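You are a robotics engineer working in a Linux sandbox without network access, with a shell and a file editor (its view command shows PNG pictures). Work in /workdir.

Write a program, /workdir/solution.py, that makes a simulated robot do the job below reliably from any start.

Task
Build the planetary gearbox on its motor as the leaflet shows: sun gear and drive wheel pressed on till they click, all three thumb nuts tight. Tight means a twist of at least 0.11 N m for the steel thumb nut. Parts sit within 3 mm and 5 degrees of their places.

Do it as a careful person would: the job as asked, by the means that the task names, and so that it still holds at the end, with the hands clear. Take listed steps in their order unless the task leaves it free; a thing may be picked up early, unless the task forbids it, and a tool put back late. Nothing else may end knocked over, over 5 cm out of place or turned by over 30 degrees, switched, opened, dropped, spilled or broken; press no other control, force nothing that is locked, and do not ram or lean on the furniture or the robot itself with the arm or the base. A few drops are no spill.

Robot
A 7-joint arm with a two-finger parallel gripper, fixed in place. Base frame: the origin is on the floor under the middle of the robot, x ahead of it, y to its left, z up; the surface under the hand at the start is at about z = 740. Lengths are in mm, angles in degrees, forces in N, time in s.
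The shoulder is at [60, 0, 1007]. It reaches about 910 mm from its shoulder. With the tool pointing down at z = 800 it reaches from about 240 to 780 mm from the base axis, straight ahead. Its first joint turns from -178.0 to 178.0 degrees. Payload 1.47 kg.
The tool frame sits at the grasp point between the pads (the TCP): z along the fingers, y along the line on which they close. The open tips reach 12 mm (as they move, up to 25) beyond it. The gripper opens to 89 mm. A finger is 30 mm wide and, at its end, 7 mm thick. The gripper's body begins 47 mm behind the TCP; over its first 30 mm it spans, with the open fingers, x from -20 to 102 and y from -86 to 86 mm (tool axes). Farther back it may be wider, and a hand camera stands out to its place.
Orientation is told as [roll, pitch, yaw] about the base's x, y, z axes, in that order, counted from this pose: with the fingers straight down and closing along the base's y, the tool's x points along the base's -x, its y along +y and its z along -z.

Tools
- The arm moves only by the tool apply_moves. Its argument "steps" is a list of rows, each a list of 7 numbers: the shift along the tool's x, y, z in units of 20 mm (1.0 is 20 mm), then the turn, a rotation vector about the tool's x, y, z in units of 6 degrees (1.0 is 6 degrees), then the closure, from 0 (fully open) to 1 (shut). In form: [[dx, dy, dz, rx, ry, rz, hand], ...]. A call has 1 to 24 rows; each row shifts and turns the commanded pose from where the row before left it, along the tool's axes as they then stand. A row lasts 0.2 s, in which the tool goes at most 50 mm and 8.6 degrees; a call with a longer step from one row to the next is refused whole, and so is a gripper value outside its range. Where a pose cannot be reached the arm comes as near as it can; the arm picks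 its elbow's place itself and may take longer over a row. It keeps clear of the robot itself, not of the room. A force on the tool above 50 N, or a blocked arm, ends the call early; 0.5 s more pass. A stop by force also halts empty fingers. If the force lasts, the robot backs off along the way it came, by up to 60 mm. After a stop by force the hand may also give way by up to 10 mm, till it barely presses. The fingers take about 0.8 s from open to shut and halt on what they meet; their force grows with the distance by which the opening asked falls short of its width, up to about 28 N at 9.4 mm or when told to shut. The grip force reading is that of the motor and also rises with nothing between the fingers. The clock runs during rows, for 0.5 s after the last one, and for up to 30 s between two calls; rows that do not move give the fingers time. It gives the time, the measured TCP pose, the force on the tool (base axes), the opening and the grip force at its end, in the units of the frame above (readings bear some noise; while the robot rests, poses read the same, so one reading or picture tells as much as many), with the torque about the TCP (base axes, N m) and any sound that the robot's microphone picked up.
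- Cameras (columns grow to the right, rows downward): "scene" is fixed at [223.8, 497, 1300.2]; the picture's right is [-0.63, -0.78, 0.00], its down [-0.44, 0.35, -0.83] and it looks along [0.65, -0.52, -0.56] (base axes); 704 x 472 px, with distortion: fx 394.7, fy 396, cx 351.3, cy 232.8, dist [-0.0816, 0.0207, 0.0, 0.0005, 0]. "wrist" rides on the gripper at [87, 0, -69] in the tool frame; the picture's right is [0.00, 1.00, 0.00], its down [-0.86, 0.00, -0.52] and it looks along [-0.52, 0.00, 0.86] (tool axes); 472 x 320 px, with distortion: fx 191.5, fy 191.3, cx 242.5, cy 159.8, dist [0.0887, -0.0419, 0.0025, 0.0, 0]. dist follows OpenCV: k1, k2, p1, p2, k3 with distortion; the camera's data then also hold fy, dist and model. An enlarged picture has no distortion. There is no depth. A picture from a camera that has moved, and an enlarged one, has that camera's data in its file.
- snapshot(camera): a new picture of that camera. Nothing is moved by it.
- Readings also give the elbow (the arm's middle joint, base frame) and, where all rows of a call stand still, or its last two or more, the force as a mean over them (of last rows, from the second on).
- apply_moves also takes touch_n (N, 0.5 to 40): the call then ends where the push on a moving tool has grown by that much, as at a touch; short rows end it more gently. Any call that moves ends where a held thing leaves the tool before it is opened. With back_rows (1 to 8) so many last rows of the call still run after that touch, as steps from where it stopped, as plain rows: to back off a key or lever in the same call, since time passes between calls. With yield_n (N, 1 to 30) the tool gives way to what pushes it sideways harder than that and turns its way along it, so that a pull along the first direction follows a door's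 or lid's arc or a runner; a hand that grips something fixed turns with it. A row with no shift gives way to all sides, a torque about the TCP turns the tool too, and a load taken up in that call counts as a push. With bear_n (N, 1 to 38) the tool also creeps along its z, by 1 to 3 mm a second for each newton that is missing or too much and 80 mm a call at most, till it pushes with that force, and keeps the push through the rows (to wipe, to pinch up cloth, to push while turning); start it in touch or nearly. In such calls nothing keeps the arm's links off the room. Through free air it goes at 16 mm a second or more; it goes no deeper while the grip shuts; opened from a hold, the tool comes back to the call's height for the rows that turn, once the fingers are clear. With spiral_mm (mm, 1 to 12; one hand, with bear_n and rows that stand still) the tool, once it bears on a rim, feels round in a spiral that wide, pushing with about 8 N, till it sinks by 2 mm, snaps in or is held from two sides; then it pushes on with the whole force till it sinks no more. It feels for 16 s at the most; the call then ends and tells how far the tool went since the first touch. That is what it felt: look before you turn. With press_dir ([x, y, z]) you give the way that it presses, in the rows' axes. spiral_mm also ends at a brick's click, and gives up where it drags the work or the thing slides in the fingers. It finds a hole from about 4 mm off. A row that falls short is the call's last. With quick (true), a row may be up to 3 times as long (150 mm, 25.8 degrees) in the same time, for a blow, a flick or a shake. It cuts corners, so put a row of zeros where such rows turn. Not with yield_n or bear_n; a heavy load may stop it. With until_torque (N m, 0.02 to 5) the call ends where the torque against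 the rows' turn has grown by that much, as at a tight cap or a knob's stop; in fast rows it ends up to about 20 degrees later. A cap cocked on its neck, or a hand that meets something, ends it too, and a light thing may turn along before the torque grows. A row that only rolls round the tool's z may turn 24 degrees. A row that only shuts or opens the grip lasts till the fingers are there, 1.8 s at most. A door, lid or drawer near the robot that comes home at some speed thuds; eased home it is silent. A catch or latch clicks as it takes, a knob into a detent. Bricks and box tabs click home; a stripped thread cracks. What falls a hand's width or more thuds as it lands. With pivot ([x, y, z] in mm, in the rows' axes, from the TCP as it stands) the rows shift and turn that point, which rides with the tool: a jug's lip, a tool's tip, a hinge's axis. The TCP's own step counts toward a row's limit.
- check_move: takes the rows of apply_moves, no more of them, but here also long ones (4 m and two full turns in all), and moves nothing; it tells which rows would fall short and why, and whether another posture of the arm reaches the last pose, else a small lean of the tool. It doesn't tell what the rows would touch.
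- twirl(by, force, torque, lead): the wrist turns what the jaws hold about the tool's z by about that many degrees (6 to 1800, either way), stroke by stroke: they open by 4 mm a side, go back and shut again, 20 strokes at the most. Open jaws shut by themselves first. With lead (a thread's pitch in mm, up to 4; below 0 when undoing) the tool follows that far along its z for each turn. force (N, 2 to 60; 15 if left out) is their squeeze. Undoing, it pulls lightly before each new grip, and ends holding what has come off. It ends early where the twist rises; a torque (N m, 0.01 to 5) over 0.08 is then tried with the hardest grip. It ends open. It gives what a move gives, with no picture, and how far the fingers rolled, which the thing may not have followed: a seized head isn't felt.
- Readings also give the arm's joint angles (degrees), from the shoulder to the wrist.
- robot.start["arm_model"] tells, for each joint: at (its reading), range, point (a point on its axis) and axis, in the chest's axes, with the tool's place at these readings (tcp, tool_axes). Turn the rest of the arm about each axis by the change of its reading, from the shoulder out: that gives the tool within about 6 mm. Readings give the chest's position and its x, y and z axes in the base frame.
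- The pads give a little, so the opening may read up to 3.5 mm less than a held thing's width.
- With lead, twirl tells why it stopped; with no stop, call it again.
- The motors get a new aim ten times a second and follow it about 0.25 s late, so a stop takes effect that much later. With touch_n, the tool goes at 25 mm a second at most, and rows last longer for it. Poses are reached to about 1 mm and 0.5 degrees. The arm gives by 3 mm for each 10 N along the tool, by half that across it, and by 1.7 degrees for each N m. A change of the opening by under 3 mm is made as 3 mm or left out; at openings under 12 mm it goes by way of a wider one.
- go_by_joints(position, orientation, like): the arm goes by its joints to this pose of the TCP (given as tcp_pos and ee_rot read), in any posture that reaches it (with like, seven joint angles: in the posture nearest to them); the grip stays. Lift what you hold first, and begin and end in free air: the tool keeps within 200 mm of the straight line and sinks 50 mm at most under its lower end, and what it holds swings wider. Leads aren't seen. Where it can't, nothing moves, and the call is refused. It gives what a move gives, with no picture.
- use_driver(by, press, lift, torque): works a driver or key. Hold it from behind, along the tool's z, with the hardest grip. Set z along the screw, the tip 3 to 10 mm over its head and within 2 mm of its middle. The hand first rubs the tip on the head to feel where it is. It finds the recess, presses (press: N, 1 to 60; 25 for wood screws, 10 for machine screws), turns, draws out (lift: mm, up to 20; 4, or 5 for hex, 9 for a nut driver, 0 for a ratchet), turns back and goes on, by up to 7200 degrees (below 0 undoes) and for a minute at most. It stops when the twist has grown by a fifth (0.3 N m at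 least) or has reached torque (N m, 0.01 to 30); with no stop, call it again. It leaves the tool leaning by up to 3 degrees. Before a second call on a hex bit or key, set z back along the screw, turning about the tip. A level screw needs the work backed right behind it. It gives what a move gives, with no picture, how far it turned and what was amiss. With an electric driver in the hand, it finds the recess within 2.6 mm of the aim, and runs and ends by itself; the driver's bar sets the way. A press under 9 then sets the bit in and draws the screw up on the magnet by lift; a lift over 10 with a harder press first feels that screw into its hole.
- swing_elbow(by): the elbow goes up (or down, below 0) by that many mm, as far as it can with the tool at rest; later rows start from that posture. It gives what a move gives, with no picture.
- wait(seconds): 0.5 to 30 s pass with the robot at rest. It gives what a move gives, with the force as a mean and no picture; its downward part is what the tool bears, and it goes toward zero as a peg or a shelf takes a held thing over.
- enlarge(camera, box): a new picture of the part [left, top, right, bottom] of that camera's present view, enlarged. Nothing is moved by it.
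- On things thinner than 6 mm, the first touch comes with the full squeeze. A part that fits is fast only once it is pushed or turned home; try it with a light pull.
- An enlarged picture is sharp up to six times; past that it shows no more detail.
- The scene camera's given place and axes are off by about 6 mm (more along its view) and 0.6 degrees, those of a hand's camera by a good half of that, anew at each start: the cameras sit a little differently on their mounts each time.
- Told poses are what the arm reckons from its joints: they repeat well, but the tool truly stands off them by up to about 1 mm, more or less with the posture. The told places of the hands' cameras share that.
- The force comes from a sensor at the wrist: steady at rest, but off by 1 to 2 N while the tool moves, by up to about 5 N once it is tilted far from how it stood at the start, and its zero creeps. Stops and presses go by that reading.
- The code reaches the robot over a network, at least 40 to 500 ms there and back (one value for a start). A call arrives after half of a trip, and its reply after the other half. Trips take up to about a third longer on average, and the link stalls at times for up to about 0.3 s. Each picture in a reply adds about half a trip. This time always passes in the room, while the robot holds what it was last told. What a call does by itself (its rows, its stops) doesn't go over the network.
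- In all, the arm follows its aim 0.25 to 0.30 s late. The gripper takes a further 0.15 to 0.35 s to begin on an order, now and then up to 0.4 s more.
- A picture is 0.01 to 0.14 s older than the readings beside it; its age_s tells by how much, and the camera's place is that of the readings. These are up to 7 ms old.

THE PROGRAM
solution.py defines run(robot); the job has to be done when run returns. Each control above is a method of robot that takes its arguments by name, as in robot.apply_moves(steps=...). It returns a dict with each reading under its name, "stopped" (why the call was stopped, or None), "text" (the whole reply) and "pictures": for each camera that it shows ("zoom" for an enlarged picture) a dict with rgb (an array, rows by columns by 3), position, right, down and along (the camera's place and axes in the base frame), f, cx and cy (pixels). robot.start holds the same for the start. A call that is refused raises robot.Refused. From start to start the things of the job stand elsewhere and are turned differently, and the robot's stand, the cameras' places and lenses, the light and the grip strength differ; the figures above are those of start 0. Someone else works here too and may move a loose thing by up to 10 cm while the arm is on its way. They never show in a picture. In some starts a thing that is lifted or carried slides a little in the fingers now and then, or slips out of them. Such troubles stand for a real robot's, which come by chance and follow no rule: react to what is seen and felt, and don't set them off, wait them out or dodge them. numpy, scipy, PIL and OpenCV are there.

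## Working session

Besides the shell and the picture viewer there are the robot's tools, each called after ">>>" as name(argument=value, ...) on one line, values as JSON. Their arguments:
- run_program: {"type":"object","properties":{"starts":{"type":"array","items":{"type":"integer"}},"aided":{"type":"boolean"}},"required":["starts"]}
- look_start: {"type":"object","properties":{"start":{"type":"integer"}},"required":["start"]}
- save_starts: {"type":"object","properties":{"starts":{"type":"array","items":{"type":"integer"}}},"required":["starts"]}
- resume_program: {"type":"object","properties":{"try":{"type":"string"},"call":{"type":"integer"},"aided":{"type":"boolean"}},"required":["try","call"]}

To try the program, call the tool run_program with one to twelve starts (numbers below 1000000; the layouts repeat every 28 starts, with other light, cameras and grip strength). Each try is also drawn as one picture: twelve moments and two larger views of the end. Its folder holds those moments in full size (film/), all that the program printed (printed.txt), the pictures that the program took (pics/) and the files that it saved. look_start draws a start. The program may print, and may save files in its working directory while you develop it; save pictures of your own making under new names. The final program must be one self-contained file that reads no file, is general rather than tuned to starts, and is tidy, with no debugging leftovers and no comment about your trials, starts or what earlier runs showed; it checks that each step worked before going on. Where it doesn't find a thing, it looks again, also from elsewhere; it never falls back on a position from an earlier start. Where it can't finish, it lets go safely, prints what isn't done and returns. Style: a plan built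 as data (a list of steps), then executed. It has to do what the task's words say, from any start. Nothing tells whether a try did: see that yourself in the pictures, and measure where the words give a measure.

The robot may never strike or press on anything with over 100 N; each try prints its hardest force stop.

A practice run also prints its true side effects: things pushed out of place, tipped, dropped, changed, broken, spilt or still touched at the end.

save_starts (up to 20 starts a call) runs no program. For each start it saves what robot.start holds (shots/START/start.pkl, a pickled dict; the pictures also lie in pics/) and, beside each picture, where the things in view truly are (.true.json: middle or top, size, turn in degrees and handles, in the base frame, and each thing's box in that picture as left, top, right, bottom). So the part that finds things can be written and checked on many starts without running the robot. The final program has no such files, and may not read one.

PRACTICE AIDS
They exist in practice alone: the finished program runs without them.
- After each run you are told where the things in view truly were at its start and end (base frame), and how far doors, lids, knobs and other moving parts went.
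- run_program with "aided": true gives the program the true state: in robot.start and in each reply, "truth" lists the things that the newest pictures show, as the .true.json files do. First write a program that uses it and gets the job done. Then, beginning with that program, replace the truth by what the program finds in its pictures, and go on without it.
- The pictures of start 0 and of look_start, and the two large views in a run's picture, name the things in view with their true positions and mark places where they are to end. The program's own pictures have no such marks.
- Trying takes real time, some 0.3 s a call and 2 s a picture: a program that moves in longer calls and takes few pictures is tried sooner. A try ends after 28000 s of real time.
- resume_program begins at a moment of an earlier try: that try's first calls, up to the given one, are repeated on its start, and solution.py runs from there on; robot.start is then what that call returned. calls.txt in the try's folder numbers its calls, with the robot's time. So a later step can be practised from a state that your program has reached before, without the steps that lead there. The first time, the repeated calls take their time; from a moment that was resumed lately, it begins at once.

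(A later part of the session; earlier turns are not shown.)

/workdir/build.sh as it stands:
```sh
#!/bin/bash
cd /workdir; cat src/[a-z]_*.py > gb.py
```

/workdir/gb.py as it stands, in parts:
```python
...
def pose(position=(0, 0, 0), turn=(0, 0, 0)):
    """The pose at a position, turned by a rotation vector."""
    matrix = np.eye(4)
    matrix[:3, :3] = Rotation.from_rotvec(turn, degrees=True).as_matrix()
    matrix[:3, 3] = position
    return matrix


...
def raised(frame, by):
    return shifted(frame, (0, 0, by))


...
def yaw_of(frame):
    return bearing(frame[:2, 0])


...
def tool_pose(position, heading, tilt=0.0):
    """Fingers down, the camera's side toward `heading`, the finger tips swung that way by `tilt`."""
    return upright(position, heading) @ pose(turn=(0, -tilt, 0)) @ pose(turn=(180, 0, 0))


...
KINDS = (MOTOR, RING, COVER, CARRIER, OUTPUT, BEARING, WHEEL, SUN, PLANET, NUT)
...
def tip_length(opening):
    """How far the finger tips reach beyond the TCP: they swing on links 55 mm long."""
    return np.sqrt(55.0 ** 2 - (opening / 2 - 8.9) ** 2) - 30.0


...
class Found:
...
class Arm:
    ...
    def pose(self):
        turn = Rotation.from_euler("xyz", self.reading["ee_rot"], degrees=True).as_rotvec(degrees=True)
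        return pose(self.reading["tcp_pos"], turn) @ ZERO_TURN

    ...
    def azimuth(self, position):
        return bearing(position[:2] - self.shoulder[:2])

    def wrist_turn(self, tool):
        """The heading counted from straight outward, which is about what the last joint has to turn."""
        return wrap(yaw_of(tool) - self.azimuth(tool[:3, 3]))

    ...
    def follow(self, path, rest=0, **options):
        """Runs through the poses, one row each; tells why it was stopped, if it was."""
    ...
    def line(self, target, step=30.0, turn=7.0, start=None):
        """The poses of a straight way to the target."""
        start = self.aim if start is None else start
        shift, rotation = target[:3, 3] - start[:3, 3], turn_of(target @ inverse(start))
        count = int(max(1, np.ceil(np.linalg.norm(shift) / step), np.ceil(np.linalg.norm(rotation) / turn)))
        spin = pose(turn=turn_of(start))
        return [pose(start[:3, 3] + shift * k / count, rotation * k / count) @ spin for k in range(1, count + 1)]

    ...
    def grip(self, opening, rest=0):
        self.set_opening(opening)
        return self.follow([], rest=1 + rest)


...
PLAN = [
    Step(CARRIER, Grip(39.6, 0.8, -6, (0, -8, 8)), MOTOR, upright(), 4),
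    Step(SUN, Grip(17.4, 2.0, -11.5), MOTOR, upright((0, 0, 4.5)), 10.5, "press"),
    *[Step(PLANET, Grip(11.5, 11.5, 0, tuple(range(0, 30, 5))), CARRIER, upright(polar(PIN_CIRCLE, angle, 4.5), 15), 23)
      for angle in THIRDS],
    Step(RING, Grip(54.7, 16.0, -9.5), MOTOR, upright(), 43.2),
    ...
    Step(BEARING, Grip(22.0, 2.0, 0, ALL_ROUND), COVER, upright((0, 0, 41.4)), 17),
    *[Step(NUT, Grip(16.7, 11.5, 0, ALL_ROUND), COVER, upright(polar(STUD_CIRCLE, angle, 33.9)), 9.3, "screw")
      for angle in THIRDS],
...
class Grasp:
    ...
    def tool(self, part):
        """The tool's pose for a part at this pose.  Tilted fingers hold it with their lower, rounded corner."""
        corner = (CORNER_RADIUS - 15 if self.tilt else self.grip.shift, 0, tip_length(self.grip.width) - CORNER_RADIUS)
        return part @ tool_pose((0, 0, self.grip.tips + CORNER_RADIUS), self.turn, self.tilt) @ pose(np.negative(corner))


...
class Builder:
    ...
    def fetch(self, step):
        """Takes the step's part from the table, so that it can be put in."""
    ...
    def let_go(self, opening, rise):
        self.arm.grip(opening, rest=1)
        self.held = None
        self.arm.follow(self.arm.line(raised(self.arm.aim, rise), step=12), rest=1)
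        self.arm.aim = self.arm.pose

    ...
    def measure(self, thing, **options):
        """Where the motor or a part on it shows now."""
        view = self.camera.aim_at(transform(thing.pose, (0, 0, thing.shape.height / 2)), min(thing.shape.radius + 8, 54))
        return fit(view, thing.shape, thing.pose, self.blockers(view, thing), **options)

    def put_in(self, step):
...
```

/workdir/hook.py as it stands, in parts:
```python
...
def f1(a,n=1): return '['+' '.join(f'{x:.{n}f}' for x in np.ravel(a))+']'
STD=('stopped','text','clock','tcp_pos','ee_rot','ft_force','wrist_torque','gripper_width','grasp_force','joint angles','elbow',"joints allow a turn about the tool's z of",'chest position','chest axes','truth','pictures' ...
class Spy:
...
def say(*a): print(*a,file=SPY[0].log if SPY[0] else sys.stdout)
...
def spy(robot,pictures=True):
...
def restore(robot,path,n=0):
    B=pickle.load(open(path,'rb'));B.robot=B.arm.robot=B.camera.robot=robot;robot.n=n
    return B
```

```bash
cd /workdir && sed -n '/CHECKPOINT 8/,/CHECKPOINT 10/p;/CHECKPOINT 12/,$p' runs/009_start0/log.txt | grep -v -e '^chest' -e '^joints allow' -e '^: '| cut -c1-420; grep -h -e GAP -e 'xy err' -e heard runs/009_start{0,29}/log.txt | cut -c1-60 | paste -sd' ' | fold -w 220
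```

```text
=== CHECKPOINT 8 after call 206
#207 t312 mv19  P[421.8 150.5 811.7] R[0.1 -0.1 -164.9] F[0.0 0.4 0.1] T[-0.08 0.00 0.00] w31.9 g0.0  
   search output bearing v[208] [422.59 149.87 740.42] yaw 0.0 lean 0.0 q 0.99
#209 t314 mv2  P[422.7 149.7 778.5] R[0.1 -0.1 -164.9] F[0.3 0.3 -0.1] T[-0.07 0.05 0.01] w31.9 g0.0  
#210 t315 mv5 {'touch_n': 4} P[422.4 149.5 768.0] R[0.1 -0.1 -164.9] F[0.1 0.3 -0.1] T[-0.06 0.01 0.01] w31.9 g0.2  
#211 t317 mv2  P[422.3 149.4 768.1] R[0.1 -0.1 -164.9] F[0.0 0.4 0.1] T[-0.11 0.02 0.00] w22.1 g27.8  
   fit output bearing v[212] [422.89 149.16 740.39] yaw 0.0 lean 0.5 q 0.97 d[-0.14 -0.55 -0.00] 0.0
#213 t319 mv2  P[422.1 149.5 777.9] R[0.1 -0.1 -164.9] F[-0.3 0.3 -0.6] T[-0.07 -0.04 0.00] w22.1 g27.7  
HELD [0.17 0.07 27.68]
#214 t324 mv24  P[597.4 99.1 908.1] R[0.0 -0.2 -44.4] F[0.3 0.6 -0.4] T[-0.11 0.04 0.00] w22.1 g27.4  
#215 t325 mv1  P[597.0 98.8 907.7] R[0.0 -0.1 -44.5] F[0.0 0.5 -0.3] T[-0.10 0.02 0.00] w22.1 g28.1  
   fit output bearing v[216] [597.01 98.94 880.15] yaw 120.4 lean 0.0 q 0.88 d[-0.01 -0.09 0.00] 0.0
   fit gearbox cover v[217] [596.82 99.81 817.03] yaw 119.7 lean 0.0 q 0.65 d[-0.45 0.12 0.00] -0.7
#218 t328 mv4  P[597.0 99.7 878.1] R[0.0 -0.2 -45.0] F[0.2 0.2 0.0] T[-0.04 0.04 0.01] w22.1 g28.5  
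HELD [0.12 -0.01 27.68]
xy err [0.16 -0.03] [0.33 -0.00]
#220 t332 mv14 {'touch_n': 5} P[597.3 99.5 857.3] R[0.0 -0.2 -45.0] F[0.1 0.1 -0.2] T[-0.03 0.01 0.01] w22.1 g28.1  
GAP output bearing -0.00
#221 t333 mv2  P[597.4 99.4 857.3] R[0.1 -0.2 -45.0] F[0.0 0.2 -0.1] T[-0.06 -0.01 0.01] w26.9 g0.0  
#222 t335 mv5  P[596.8 100.3 902.5] R[0.1 -0.2 -45.0] F[0.3 0.3 -0.1] T[-0.06 0.03 0.01] w26.9 g0.1  
#223 t337 mv1  P[596.8 100.3 902.4] R[0.1 -0.2 -45.0] F[0.2 0.2 -0.2] T[-0.07 0.03 0.00] w59.6 g0.1  
   fit output bearing v[224] [597.06 99.95 826.96] yaw 119.7 lean 0.0 q 0.88 d[0.24 0.14 -2.66] 0.0
=== CHECKPOINT 9 after call 224
#225 t342 mv22  P[540.0 210.7 821.2] R[-0.1 0.0 -150.2] F[0.1 0.1 -0.1] T[-0.02 0.02 0.00] w26.9 g0.1  
   search steel thumb nut v[226] [540.88 211.04 740.42] yaw 0.0 lean 0.0 q 0.81
#227 t344 mv2  P[541.1 211.4 788.9] R[-0.1 0.0 -150.2] F[0.1 0.1 0.0] T[-0.03 0.01 0.00] w26.9 g0.0  
#228 t346 mv5 {'touch_n': 4} P[540.5 210.9 776.7] R[-0.1 0.0 -150.2] F[0.0 0.2 -0.2] T[-0.04 0.01 0.01] w26.9 g0.1  
#229 t348 mv2  P[540.6 210.8 777.6] R[-0.1 0.0 -150.2] F[0.2 0.1 -0.2] T[-0.04 0.01 0.01] w16.8 g28.0  
   fit steel thumb nut v[230] [541.09 210.66 740.30] yaw 0.0 lean 0.0 q 0.89 d[-0.14 -0.23 -0.00] -0.0
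#231 t349 mv2  P[540.5 210.8 787.4] R[-0.1 0.0 -150.2] F[0.1 0.3 -0.3] T[-0.06 0.01 -0.01] w16.8 g27.6  
HELD [0.13 0.13 37.18]
#232 t355 mv23  P[578.6 130.0 909.5] R[0.0 0.0 -44.9] F[0.0 0.4 -0.5] T[-0.08 -0.01 0.01] w16.8 g27.5  
   fit steel thumb nut v[233] [579.14 130.23 872.65] yaw 105.3 lean 0.0 q 0.82 d[-0.05 -0.01 -0.00] 0.0
   fit gearbox cover v[234] [597.44 99.44 817.02] yaw 119.9 lean 0.0 q 0.68 d[0.18 -0.25 -0.00] -0.4
#235 t357 mv5  P[579.6 129.4 872.2] R[0.0 0.0 -44.9] F[0.1 0.2 -0.2] T[-0.05 0.02 0.01] w16.8 g27.9  
HELD [0.16 0.08 37.18]
xy err [-0.22 -0.68] [-0.04 -0.29]
#237 t360 mv11 {'touch_n': 5} P[579.4 130.4 865.5] R[-0.1 0.0 -44.9] F[-0.8 1.0 -0.4] T[0.02 0.01 0.01] w16.8 g27.4 STOP row 8: touch 
GAP steel thumb nut 6.20
#238 t424 twirl {'by': 1800, 'force': 20, 'torque': 0.16, 'lead': 1.0} P[579.2 130.3 862.1] R[0.2 0.2 34.5] F[-0.1 0.2 -0.1] T[-0.03 0.03 0.01] w26.0 g0.1  {'fingers rolled': 1180.0, 'strokes': 7}
fingers rolled: 1180.0
strokes: 7
GAP steel thumb nut 2.80
#239 t484 twirl {'by': 1800, 'force': 20, 'torque': 0.16, 'lead': 1.0} P[579.3 130.4 859.3] R[0.7 -0.3 33.8] F[0.1 0.2 -0.3] T[-0.03 0.03 0.00] w26.0 g0.1  {'fingers rolled': 900.0, 'strokes': 6}
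fingers rolled: 900.0
strokes: 6
GAP steel thumb nut -0.00
#240 t507 twirl {'by': 1800, 'force': 20, 'torque': 0.16, 'lead': 1.0} P[579.4 130.5 859.5] R[0.1 -0.7 114.9] F[0.3 0.4 0.0] T[-0.08 0.05 0.00] w26.0 g0.0 STOP the twist at the wrist rose to the torque asked for {'fingers rolled': 85.0, 'strokes': 3}
fingers rolled: 85.0
strokes: 3
stopped: the twist at the wrist rose to the torque asked for
GAP steel thumb nut 0.20
#241 t509 mv2  P[579.4 130.5 859.5] R[0.0 -0.7 114.9] F[0.3 0.4 -0.0] T[-0.10 0.03 -0.01] w26.0 g0.1  
#242 t510 mv5  P[579.7 130.3 904.7] R[0.0 -0.7 114.9] F[0.3 0.4 -0.1] T[-0.08 0.05 0.00] w26.0 g0.1  
#243 t512 mv1  P[579.7 130.3 904.6] R[0.0 -0.7 114.9] F[0.2 0.4 -0.3] T[-0.07 0.02 -0.01] w60.1 g0.0  
   fit steel thumb nut v[244] [579.44 130.10 822.59] yaw 104.9 lean 0.0 q 0.88 d[-0.28 -0.10 0.47] 0.0
=== CHECKPOINT 10 after call 244
=== CHECKPOINT 12 after call 286
#287 t876 mv14  P[758.0 -72.3 819.8] R[-0.1 12.0 130.2] F[1.0 0.2 -0.3] T[-0.08 0.16 -0.04] w30.0 g0.0  
   search drive wheel v[288] [755.79 -67.96 740.42] yaw 0.0 lean 0.0 q 0.95
#289 t877 mv1  P[761.3 -73.2 793.6] R[-0.1 12.2 129.7] F[0.6 -0.4 0.7] T[-0.01 0.13 -0.03] w30.0 g0.0  
#290 t879 mv6 {'touch_n': 4} P[760.5 -73.1 775.4] R[0.3 12.1 129.8] F[0.7 0.5 -0.1] T[-0.10 0.10 -0.03] w30.0 g0.1  
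#291 t881 mv2  P[760.6 -73.1 775.8] R[0.3 12.1 129.8] F[0.7 0.3 -0.1] T[-0.09 0.11 -0.02] w19.9 g27.6  
   fit drive wheel v[292] [756.07 -67.83 740.33] yaw -0.0 lean 0.0 q 0.91 d[0.33 0.12 0.00] -0.0
#293 t882 mv2  P[760.2 -72.6 785.6] R[0.2 12.1 129.8] F[0.7 0.2 -0.3] T[-0.06 0.11 -0.02] w19.9 g28.0  
#294 t887 mv17  P[685.9 -63.3 820.8] R[0.2 12.0 169.4] F[0.5 0.4 -0.3] T[-0.08 0.08 -0.01] w19.9 g28.1  
#295 t891 mv16 {'touch_n': 3} P[685.8 -63.3 775.9] R[0.2 12.0 169.4] F[0.6 0.3 0.3] T[-0.07 0.07 -0.02] w19.9 g28.0 STOP row 16: touch 
#296 t892 mv2  P[685.8 -63.3 775.9] R[0.2 12.0 169.4] F[0.6 0.4 -0.2] T[-0.08 0.07 -0.01] w29.2 g0.0  
#297 t894 mv5  P[684.7 -63.2 820.8] R[0.3 12.0 169.4] F[0.5 0.2 -0.3] T[-0.05 0.05 0.00] w29.2 g0.2  
#298 t898 mv15  P[679.6 -62.2 817.9] R[0.2 -0.1 145.2] F[0.4 0.4 -0.3] T[-0.08 0.06 -0.01] w29.2 g0.0  
   search drive wheel v[299] [678.67 -61.98 740.42] yaw 0.0 lean 0.0 q 0.92
#300 t901 mv6  P[679.5 -61.8 788.3] R[0.1 0.1 104.8] F[0.4 -0.1 -0.2] T[-0.01 0.05 -0.01] w29.2 g0.1  
#301 t903 mv6 {'touch_n': 4} P[679.6 -62.2 774.0] R[0.1 0.1 104.9] F[0.6 0.2 -0.4] T[-0.06 0.10 0.00] w29.2 g0.0  
#302 t904 mv2  P[679.5 -62.2 774.1] R[0.1 0.1 104.9] F[0.6 0.2 -0.3] T[-0.04 0.10 0.00] w19.5 g28.2  
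   fit drive wheel v[303] [679.32 -61.81 740.23] yaw 0.0 lean 0.2 q 0.87 d[0.70 -0.15 0.00] 0.0
#304 t906 mv2  P[679.4 -62.0 783.4] R[0.1 0.1 104.9] F[0.7 0.1 -0.7] T[-0.05 0.11 -0.01] w19.5 g27.8  
HELD [-0.16 0.05 33.68]
#305 t912 mv24  P[618.7 68.9 925.2] R[0.1 -0.1 -114.1] F[0.8 0.5 -0.6] T[-0.10 0.15 0.01] w19.5 g28.0  
#306 t914 mv8  P[597.7 100.5 917.6] R[0.3 -0.1 -74.7] F[0.6 0.4 -0.6] T[-0.08 0.09 0.00] w19.5 g28.0  
   fit drive wheel v[307] [598.36 100.30 883.89] yaw -179.6 lean 0.7 q 0.94 d[-0.03 -0.04 -0.00] 0.0
   fit gearbox cover v[308] [597.62 99.99 817.02] yaw 120.0 lean 0.0 q 0.61 d[0.35 0.29 0.00] -0.4
#309 t917 mv5  P[596.9 100.1 884.7] R[-0.1 0.3 -74.8] F[0.8 0.5 -0.3] T[-0.10 0.12 0.00] w19.5 g27.5  
HELD [-0.18 0.01 33.68]
xy err [-0.62 0.01] [-0.40 -0.23]
#311 t921 mv13 {'touch_n': 5} P[597.3 99.5 868.4] R[-0.1 0.3 -74.8] F[0.0 0.5 0.5] T[-0.11 0.06 0.00] w19.5 g27.7 STOP row 13: touch 
GAP drive wheel 0.50
#312 t924 mv12 {'bear_n': 22} P[598.5 100.2 865.6] R[0.3 0.2 -74.8] F[-7.5 -1.4 18.9] T[-0.13 0.32 0.02] w19.5 g27.9  {'heard': 'snap'}
GAP drive wheel -2.30
#313 t925 mv2  P[598.5 100.2 865.6] R[0.3 0.2 -74.8] F[-8.9 -1.8 21.6] T[-0.14 0.33 0.02] w19.5 g27.9  
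#314 t927 mv2  P[598.1 100.2 865.8] R[0.3 0.2 -74.8] F[0.4 0.3 -0.2] T[-0.04 0.10 0.00] w24.4 g0.1  
#315 t929 mv5  P[596.8 99.8 896.8] R[0.1 0.2 -75.3] F[0.7 0.3 -0.6] T[-0.08 0.12 0.00] w24.4 g0.0  
#316 t931 mv1  P[596.8 99.8 896.7] R[0.1 0.2 -75.3] F[0.8 0.3 -0.6] T[-0.08 0.14 0.00] w60.5 g0.0  
   fit drive wheel v[317] [597.80 100.06 833.27] yaw -180.0 lean 0.0 q 0.85 d[0.18 0.07 -0.96] -0.0
=== CHECKPOINT 13 after call 317
xy err [-0.18 -0.35] [-0.13 -0.42] GAP planet carrier 0.10 xy err [-0.03 0.10] [-0.06 -0.02] GAP sun gear 1.10 GAP sun gear -2.40 xy err [0.25 -0.18] [0.06 -0.19] GAP planet gear -0.40 xy err [-0.21 -0.03] [0.14 -0.12] G
AP planet gear -0.30 xy err [0.04 0.38] [0.28 0.18] GAP planet gear -0.20 xy err [-0.74 0.10] [-0.37 0.23] GAP ring gear 0.10 xy err [0.18 -1.11] [0.17 -1.25] GAP output carrier -0.20 xy err [-1.22 -0.65] [-0.67 -0.56] G
AP gearbox cover 0.10 xy err [0.16 -0.03] [0.33 -0.00] GAP output bearing -0.00 xy err [-0.22 -0.68] [-0.04 -0.29] GAP steel thumb nut 6.20 GAP steel thumb nut 2.80 GAP steel thumb nut -0.00 GAP steel thumb nut 0.20 xy e
rr [-0.34 -0.48] [-0.59 -0.24] GAP steel thumb nut 6.30 GAP steel thumb nut 2.80 GAP steel thumb nut 0.70 GAP steel thumb nut 0.40 xy err [-0.45 0.49] [-0.42 0.33] GAP steel thumb nut 6.50 GAP steel thumb nut 3.70 GAP st
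eel thumb nut 1.70 GAP steel thumb nut 5.30 GAP steel thumb nut 5.80 GAP steel thumb nut 5.80 xy err [-0.62 0.01] [-0.40 -0.23] GAP drive wheel 0.50 #312 t924 mv12 {'bear_n': 22} P[598.5 100.2 865.6] R[0.3 0.2 GAP drive 
wheel -2.30 xy err [-0.13 -0.38] [0.05 -0.53] GAP planet carrier 0.09 xy err [0.21 -0.12] [0.34 -0.00] GAP sun gear 1.30 GAP sun gear -2.60 xy err [-0.54 0.37] [-0.59 0.27] GAP planet gear -0.10 xy err [0.41 0.13] [0.35 
0.29] GAP planet gear -0.60 xy err [-0.64 0.54] [-0.28 0.45] GAP planet gear -0.50 xy err [0.50 0.31] [0.33 0.18] GAP ring gear 0.69 xy err [-0.11 0.18] [0.18 0.14] GAP output carrier 4.60 GAP output carrier -0.80 GAP ou
tput carrier -0.90 xy err [0.08 0.04] [0.19 0.09] GAP gearbox cover 0.40 xy err [-0.43 0.46] [-0.36 0.31] GAP output bearing 0.10 xy err [-0.37 0.40] [-0.15 0.40] GAP steel thumb nut 7.00 GAP steel thumb nut 4.90 GAP ste
el thumb nut 4.90 GAP steel thumb nut 4.90 GAP steel thumb nut 4.90 GAP steel thumb nut 4.90 xy err [-0.53 0.25] [-0.48 0.20] GAP steel thumb nut 6.60 GAP steel thumb nut 2.80 GAP steel thumb nut 0.50 GAP steel thumb nut
 0.50 xy err [-0.31 0.16] [0.04 0.10] GAP steel thumb nut 6.50 GAP steel thumb nut 3.20 GAP steel thumb nut 0.90 GAP steel thumb nut 0.90 xy err [0.14 -0.02] [-0.02 0.10] GAP drive wheel 0.40 #307 t851 mv12 {'bear_n': 22
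} P[599.0 100.0 864.4] R[-0.3 0. GAP drive wheel -3.80
```

View /workdir/runs/009_start60/film.png

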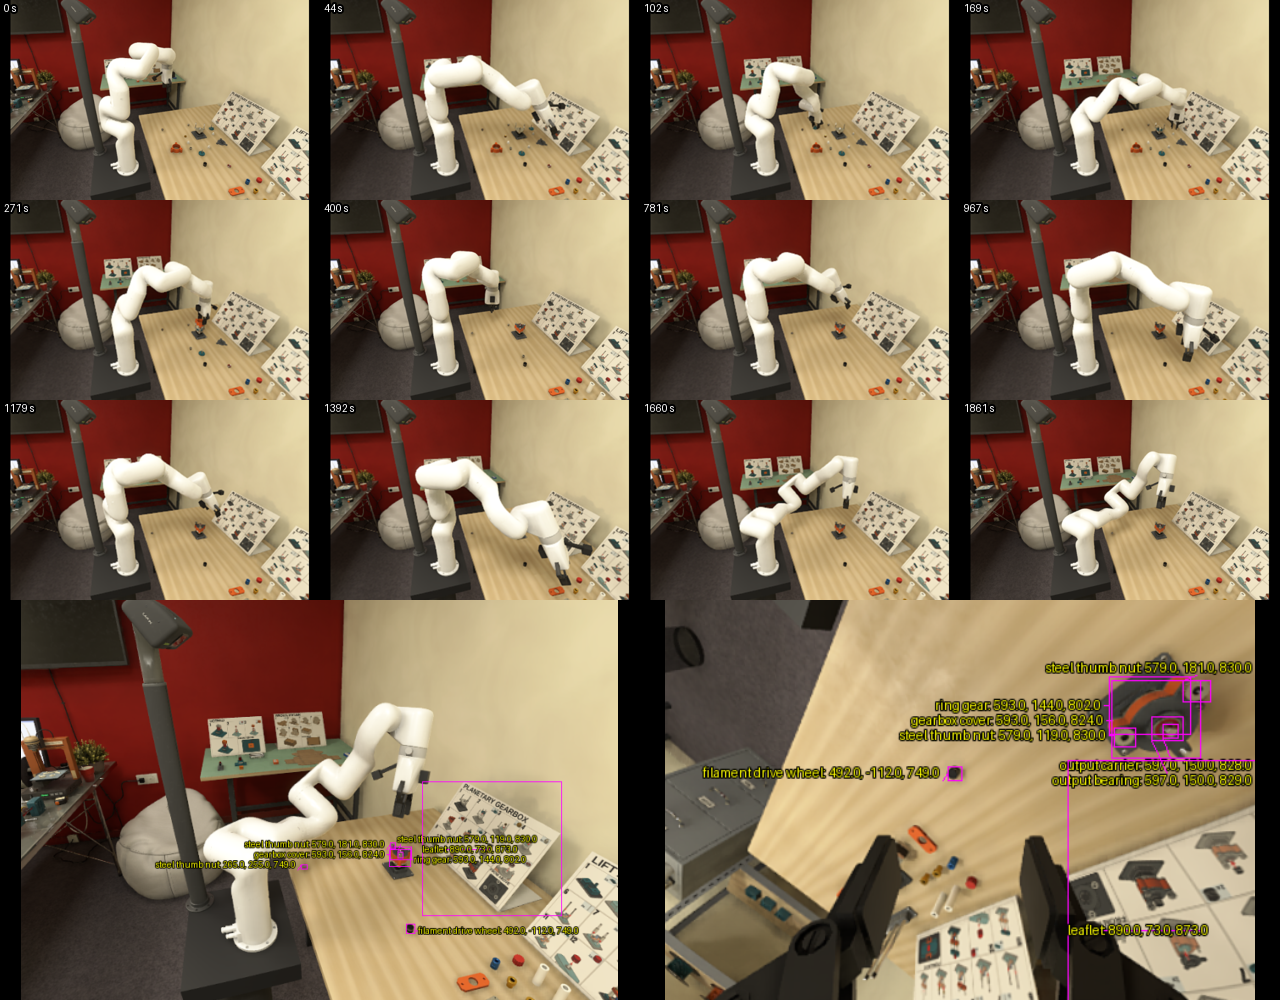

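```bash
cd /workdir && grep -h -e twirl -e 'fit steel' runs/009_start{0,29}/log.txt | sed "s/{'by': 1800, 'force': 20, 'torque': 0.16, 'lead': 1.0}//" | cut -c1-260 | grep -v 'd\[.* -\?0.00\]'; grep -B8 -A2 'left the tool' runs/009_start60/log.txt | cut -c1-200; head -5 runs/009_start60/calls.txt | cut -c1-300
```

```text
#238 t424 twirl  P[579.2 130.3 862.1] R[0.2 0.2 34.5] F[-0.1 0.2 -0.1] T[-0.03 0.03 0.01] w26.0 g0.1  {'fingers rolled': 1180.0, 'strokes': 7}
#239 t484 twirl  P[579.3 130.4 859.3] R[0.7 -0.3 33.8] F[0.1 0.2 -0.3] T[-0.03 0.03 0.00] w26.0 g0.1  {'fingers rolled': 900.0, 'strokes': 6}
#240 t507 twirl  P[579.4 130.5 859.5] R[0.1 -0.7 114.9] F[0.3 0.4 0.0] T[-0.08 0.05 0.00] w26.0 g0.0 STOP the twist at the wrist rose to the torque asked for {'fingers rolled': 85.0, 'strokes': 3}
   fit steel thumb nut v[244] [579.44 130.10 822.59] yaw 104.9 lean 0.0 q 0.88 d[-0.28 -0.10 0.47] 0.0
#258 t597 twirl  P[579.0 69.8 862.2] R[-1.2 -0.1 24.6] F[0.7 0.3 -0.2] T[-0.06 0.09 0.00] w26.0 g0.1  {'fingers rolled': 1160.0, 'strokes': 7}
#259 t657 twirl  P[579.4 69.6 860.1] R[-1.0 0.1 24.2] F[1.0 0.0 -0.3] T[-0.02 0.12 -0.01] w26.0 g0.0  {'fingers rolled': 900.0, 'strokes': 6}
#260 t689 twirl  P[578.9 69.7 859.8] R[0.3 0.8 135.7] F[0.5 0.1 -0.3] T[-0.02 0.07 -0.01] w25.6 g0.0 STOP the twist at the wrist rose to the torque asked for {'fingers rolled': 109.0, 'strokes': 4}
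   fit steel thumb nut v[264] [579.55 68.84 822.70] yaw 44.8 lean 0.0 q 0.81 d[-0.11 -0.03 0.58] 0.0
#278 t779 twirl  P[632.8 99.6 862.6] R[0.8 -0.1 -1.3] F[0.6 0.4 0.0] T[-0.08 0.06 -0.01] w25.6 g0.2  {'fingers rolled': 1170.0, 'strokes': 7}
#279 t839 twirl  P[632.9 99.4 860.6] R[1.2 -0.6 -1.8] F[0.6 0.3 -0.1] T[-0.09 0.10 -0.01] w25.6 g0.1  {'fingers rolled': 900.0, 'strokes': 6}
#280 t862 twirl  P[633.8 98.4 864.2] R[-1.3 0.4 164.6] F[-0.2 -0.3 2.6] T[-0.09 0.07 -0.01] w0.0 g22.9 STOP the grip shut on nothing {'fingers rolled': 10.0, 'strokes': 1}
#281 t864 twirl  P[634.1 98.2 864.7] R[-1.3 0.5 164.6] F[0.6 0.4 -0.2] T[-0.09 0.09 -0.01] w0.0 g23.2 STOP the jaws are shut, and hold nothing {'fingers rolled': 0.0, 'strokes': 0}
#282 t867 twirl  P[634.1 98.2 864.7] R[-1.3 0.5 164.6] F[0.6 0.4 -0.1] T[-0.10 0.13 -0.01] w0.0 g22.7 STOP the jaws are shut, and hold nothing {'fingers rolled': 0.0, 'strokes': 0}
   fit steel thumb nut v[286] [633.03 99.70 823.22] yaw 59.8 lean 0.0 q 0.86 d[0.05 0.19 1.09] 0.0
#245 t379 twirl  P[633.4 100.1 863.5] R[0.2 -0.8 24.7] F[0.2 -0.2 0.2] T[0.04 0.01 0.02] w25.9 g0.0  {'fingers rolled': 1070.0, 'strokes': 7}
#246 t449 twirl  P[632.3 99.6 863.5] R[-1.1 0.7 -175.7] F[0.3 -0.0 -0.1] T[0.01 0.07 0.01] w0.0 g22.1 STOP the grip shut on nothing {'fingers rolled': 798.0, 'strokes': 6}
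#247 t451 twirl  P[632.4 99.6 863.5] R[-1.1 0.7 -175.7] F[0.3 0.0 -0.1] T[0.03 0.06 0.02] w0.0 g23.3 STOP the jaws are shut, and hold nothing {'fingers rolled': 0.0, 'strokes': 0}
#248 t453 twirl  P[632.4 99.6 863.5] R[-1.1 0.7 -175.7] F[0.4 -0.1 -0.1] T[0.03 0.06 0.02] w0.0 g23.1 STOP the jaws are shut, and hold nothing {'fingers rolled': 0.0, 'strokes': 0}
#249 t456 twirl  P[632.4 99.6 863.5] R[-1.1 0.7 -175.7] F[0.4 -0.1 -0.1] T[0.04 0.03 0.02] w0.0 g23.0 STOP the jaws are shut, and hold nothing {'fingers rolled': 0.0, 'strokes': 0}
   fit steel thumb nut v[253] [632.40 99.78 822.22] yaw -0.1 lean 0.0 q 0.87 d[0.14 -0.09 -0.10] -0.0
#267 t539 twirl  P[579.2 130.6 862.6] R[-0.2 -0.6 29.9] F[0.1 0.1 -0.2] T[0.02 -0.02 0.02] w25.9 g0.0  {'fingers rolled': 1080.0, 'strokes': 7}
#268 t600 twirl  P[579.7 131.0 860.3] R[-0.2 -0.3 29.2] F[-0.1 -0.3 -0.2] T[0.06 0.01 0.02] w25.6 g0.1  {'fingers rolled': 900.0, 'strokes': 6}
#269 t635 twirl  P[580.0 130.2 860.3] R[-0.6 0.3 143.5] F[0.4 0.2 -0.6] T[-0.03 0.04 0.01] w25.9 g0.0 STOP the twist at the wrist rose to the torque asked for {'fingers rolled': 244.0, 'strokes': 4}
   fit steel thumb nut v[273] [579.60 130.81 822.13] yaw -0.0 lean 0.0 q 0.74 d[0.35 0.23 -0.19] -0.0
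#287 t719 twirl  P[579.6 69.0 862.4] R[0.8 0.3 4.1] F[0.1 -0.6 -0.0] T[0.10 -0.01 0.02] w25.9 g0.1  {'fingers rolled': 1110.0, 'strokes': 7}
#288 t778 twirl  P[579.7 69.1 860.1] R[0.4 -0.1 24.2] F[-0.1 -0.4 -0.5] T[0.06 -0.02 0.03] w25.6 g0.0  {'fingers rolled': 880.0, 'strokes': 6}
#289 t822 twirl  P[579.5 69.2 860.1] R[-0.5 0.7 -115.0] F[0.0 -0.5 -0.2] T[0.02 0.02 0.02] w25.9 g0.0 STOP the twist at the wrist rose to the torque asked for {'fingers rolled': 235.0, 'strokes': 5}
   fit steel thumb nut v[293] [579.71 69.02 822.35] yaw 74.6 lean 0.0 q 0.88 d[0.51 -0.30 0.02] 0.0
#261 t391 mv18  P[351.7 272.3 821.0] R[0.1 -0.5 -135.4] F[-0.4 0.1 0.1] T[-0.01 -0.06 0.00] w26.7 g0.0  
   search steel thumb nut v[262] [351.48 272.92 740.52] yaw 0.0 lean 0.0 q 0.87
#263 t392 mv2  P[352.0 273.2 787.3] R[-0.1 0.0 -134.8] F[-0.2 -0.1 0.1] T[0.01 -0.05 0.00] w26.7 g0.0  
#264 t394 mv5 {'touch_n': 4} P[351.9 272.8 777.0] R[-0.1 0.1 -134.9] F[-0.2 -0.3 0.4] T[0.04 -0.04 0.00] w26.7 g0.1  
#265 t396 mv2  P[351.9 272.8 777.0] R[-0.1 0.1 -134.9] F[-0.2 -0.4 0.5] T[0.06 -0.02 0.00] w16.7 g27.5  
   fit steel thumb nut v[266] [352.14 273.07 740.67] yaw 0.1 lean 0.5 q 0.91 d[0.60 -0.04 -0.00] 0.0
#267 t398 mv2  P[352.0 272.9 787.3] R[-0.1 0.1 -134.9] F[-0.2 -0.2 -0.1] T[0.03 -0.03 -0.01] w16.7 g27.8  
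HELD [0.12 0.14 36.48]
#268 t400 mv21  P[416.6 261.1 925.4] R[-0.1 0.2 -109.3] F[0.2 -0.6 -0.3] T[0.08 -0.01 0.00] w0.0 g23.0 STOP row 10: the held thing left the tool {'heard': 'thud'}
#271 t405 mv14  P[570.6 274.5 822.1] R[0.1 0.0 -149.9] F[-0.4 -0.1 0.0] T[0.00 -0.06 0.00] w26.7 g0.0  
   search steel thumb nut v[272] [571.93 275.49 740.52] yaw -0.0 lean 0.0 q 0.85
1 3.5 s go_by_joints
2 4.6 s apply_moves
3 5.8 s apply_moves
4 6.1 s enlarge
5 6.5 s enlarge
```

```bash
cd /workdir && sed -i 's/Step(NUT, Grip(16.7, 11.5, 0, ALL_ROUND), COVER, upright(polar(STUD_CIRCLE, angle, 33.9)), 9.3/Step(NUT, Grip(16.7, 9.8, 0, ALL_ROUND), COVER, upright(polar(STUD_CIRCLE, angle, 33.9)), 9.3/' src/f_plan.py && ./build.sh && cat > solution.py <<'E'
import sys; sys.path.insert(0,'/workdir')
import gb,hook
from gb import *
from hook import say,f1
def run(robot):
    robot=hook.spy(robot)
    B=hook.restore(robot,'/workdir/runs/009_start0/ck_9.pkl',224);arm=B.arm;b=B.bench;cam=B.camera
    S={s.name:s for s in KINDS}
    for t in b.things+b.built: t.shape=S[t.shape.name]
    for st in PLAN[9:11]:
        B.fetch(st);seat,tool=B.put_in(st)
        arm.follow(arm.line(raised(tool,-3),step=1.5),touch_n=5)
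        gap=arm.pose[2,3]-tool[2,3];say('GAP',gap)
        out=arm.azimuth(seat[:3,3])
        def roll(by,step,**k):
            n=int(np.ceil(abs(by)/step));a=arm.aim
            return arm.follow([a@pose(turn=(0,0,by*i/n)) for i in range(1,n+1)],**k)
        arm.follow(arm.line(raised(arm.aim,-1.2)))
        for stroke in range(12):
            by=arm.wrist_turn(arm.aim)+150
            stop=roll(by,23.5 if gap>1.0 else 8,until_torque=0.07)
            gap=max(0,gap-by/360)
            if stop:
                for i in range(14):
                    roll(3,3,rest=2)
                    if abs(arm.reading['wrist_torque'][2])>0.2: break
                say('final');arm.follow([],rest=3)
                roll(10,1,until_torque=0.05);arm.follow([],rest=3)
                break
            arm.grip(21.5);arm.aim=arm.pose
            roll(-(150-arm.wrist_turn(arm.aim)),23.5)
            arm.aim=arm.pose
            arm.follow([tool_pose(seat[:3,3]+(0,0,gap+9.8+tip_length(16.7)),yaw_of(arm.aim))])
            arm.grip(0)
            arm.follow(arm.line(raised(arm.aim,-0.7)))
        B.let_go(22,45)
        p=Found(st.shape,seat);b.built.append(p)
        arm.grip(60)
        B.measure(p,shift=(0.3,0.3,3),widths=(2,1.2,.7,.4,.3,.3))
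E
```

```text
(no output)
```

>>> resume_program(try="009_start0", call=224, aided=true)

```text
start 0: the program ran to its end; ended at 621 s after 154 calls; force stops 0; side effects: none; picture: runs/010_start0/film.png
truly, at the start (base frame, mm): planet carrier middle [519.0, 34.0, 754.0], turned 100.0 degrees; planet gear middle [629.0, 332.0, 749.0], turned -78.0 degrees; planet gear middle [476.0, 116.0, 749.0], turned 72.0 degrees; planet gear middle [561.0, 357.0, 749.0], turned 106.0 degrees; ring gear middle [596.0, -66.0, 754.0], turned 119.0 degrees; output carrier middle [369.0, -157.0, 758.0], turned 166.0 degrees; gearbox cover middle [428.0, -29.0, 747.0], turned 62.0 degrees; output bearing middle [422.0, 150.0, 743.0], turned 154.0 degrees; sun gear middle [708.0, 19.0, 745.0], turned 3.0 degrees; steel thumb nut middle [540.0, 211.0, 748.0], turned -110.0 degrees; steel thumb nut middle [557.0, 272.0, 748.0], turned -137.0 degrees; steel thumb nut middle [715.0, 70.0, 748.0], turned -172.0 degrees; filament drive wheel middle [756.0, -68.0, 749.0], turned 127.0 degrees; motor strap middle [557.0, -355.0, 744.0], turned -95.0 degrees; shaft coupler middle [642.0, -335.0, 752.0], turned 90.0 degrees; lift motor middle [542.0, -435.0, 770.0], turned -84.0 degrees
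truly, at the end (base frame, mm): ring gear middle [593.0, 94.0, 802.0], turned 150.0 degrees; output carrier middle [597.0, 100.0, 828.0], turned 153.0 degrees; gearbox cover middle [594.0, 93.0, 824.0], turned 150.0 degrees; output bearing middle [597.0, 100.0, 829.0], turned -85.0 degrees; steel thumb nut middle [579.0, 131.0, 830.0], turned -22.0 degrees; steel thumb nut middle [557.0, 272.0, 748.0], turned -137.0 degrees; steel thumb nut middle [579.0, 69.0, 830.0], turned -118.0 degrees; filament drive wheel middle [756.0, -68.0, 749.0], turned 127.0 degrees; leaflet middle [901.0, 5.0, 873.0], turned -89.0 degrees; shaft coupler middle [642.0, -335.0, 752.0], turned 90.0 degrees
```

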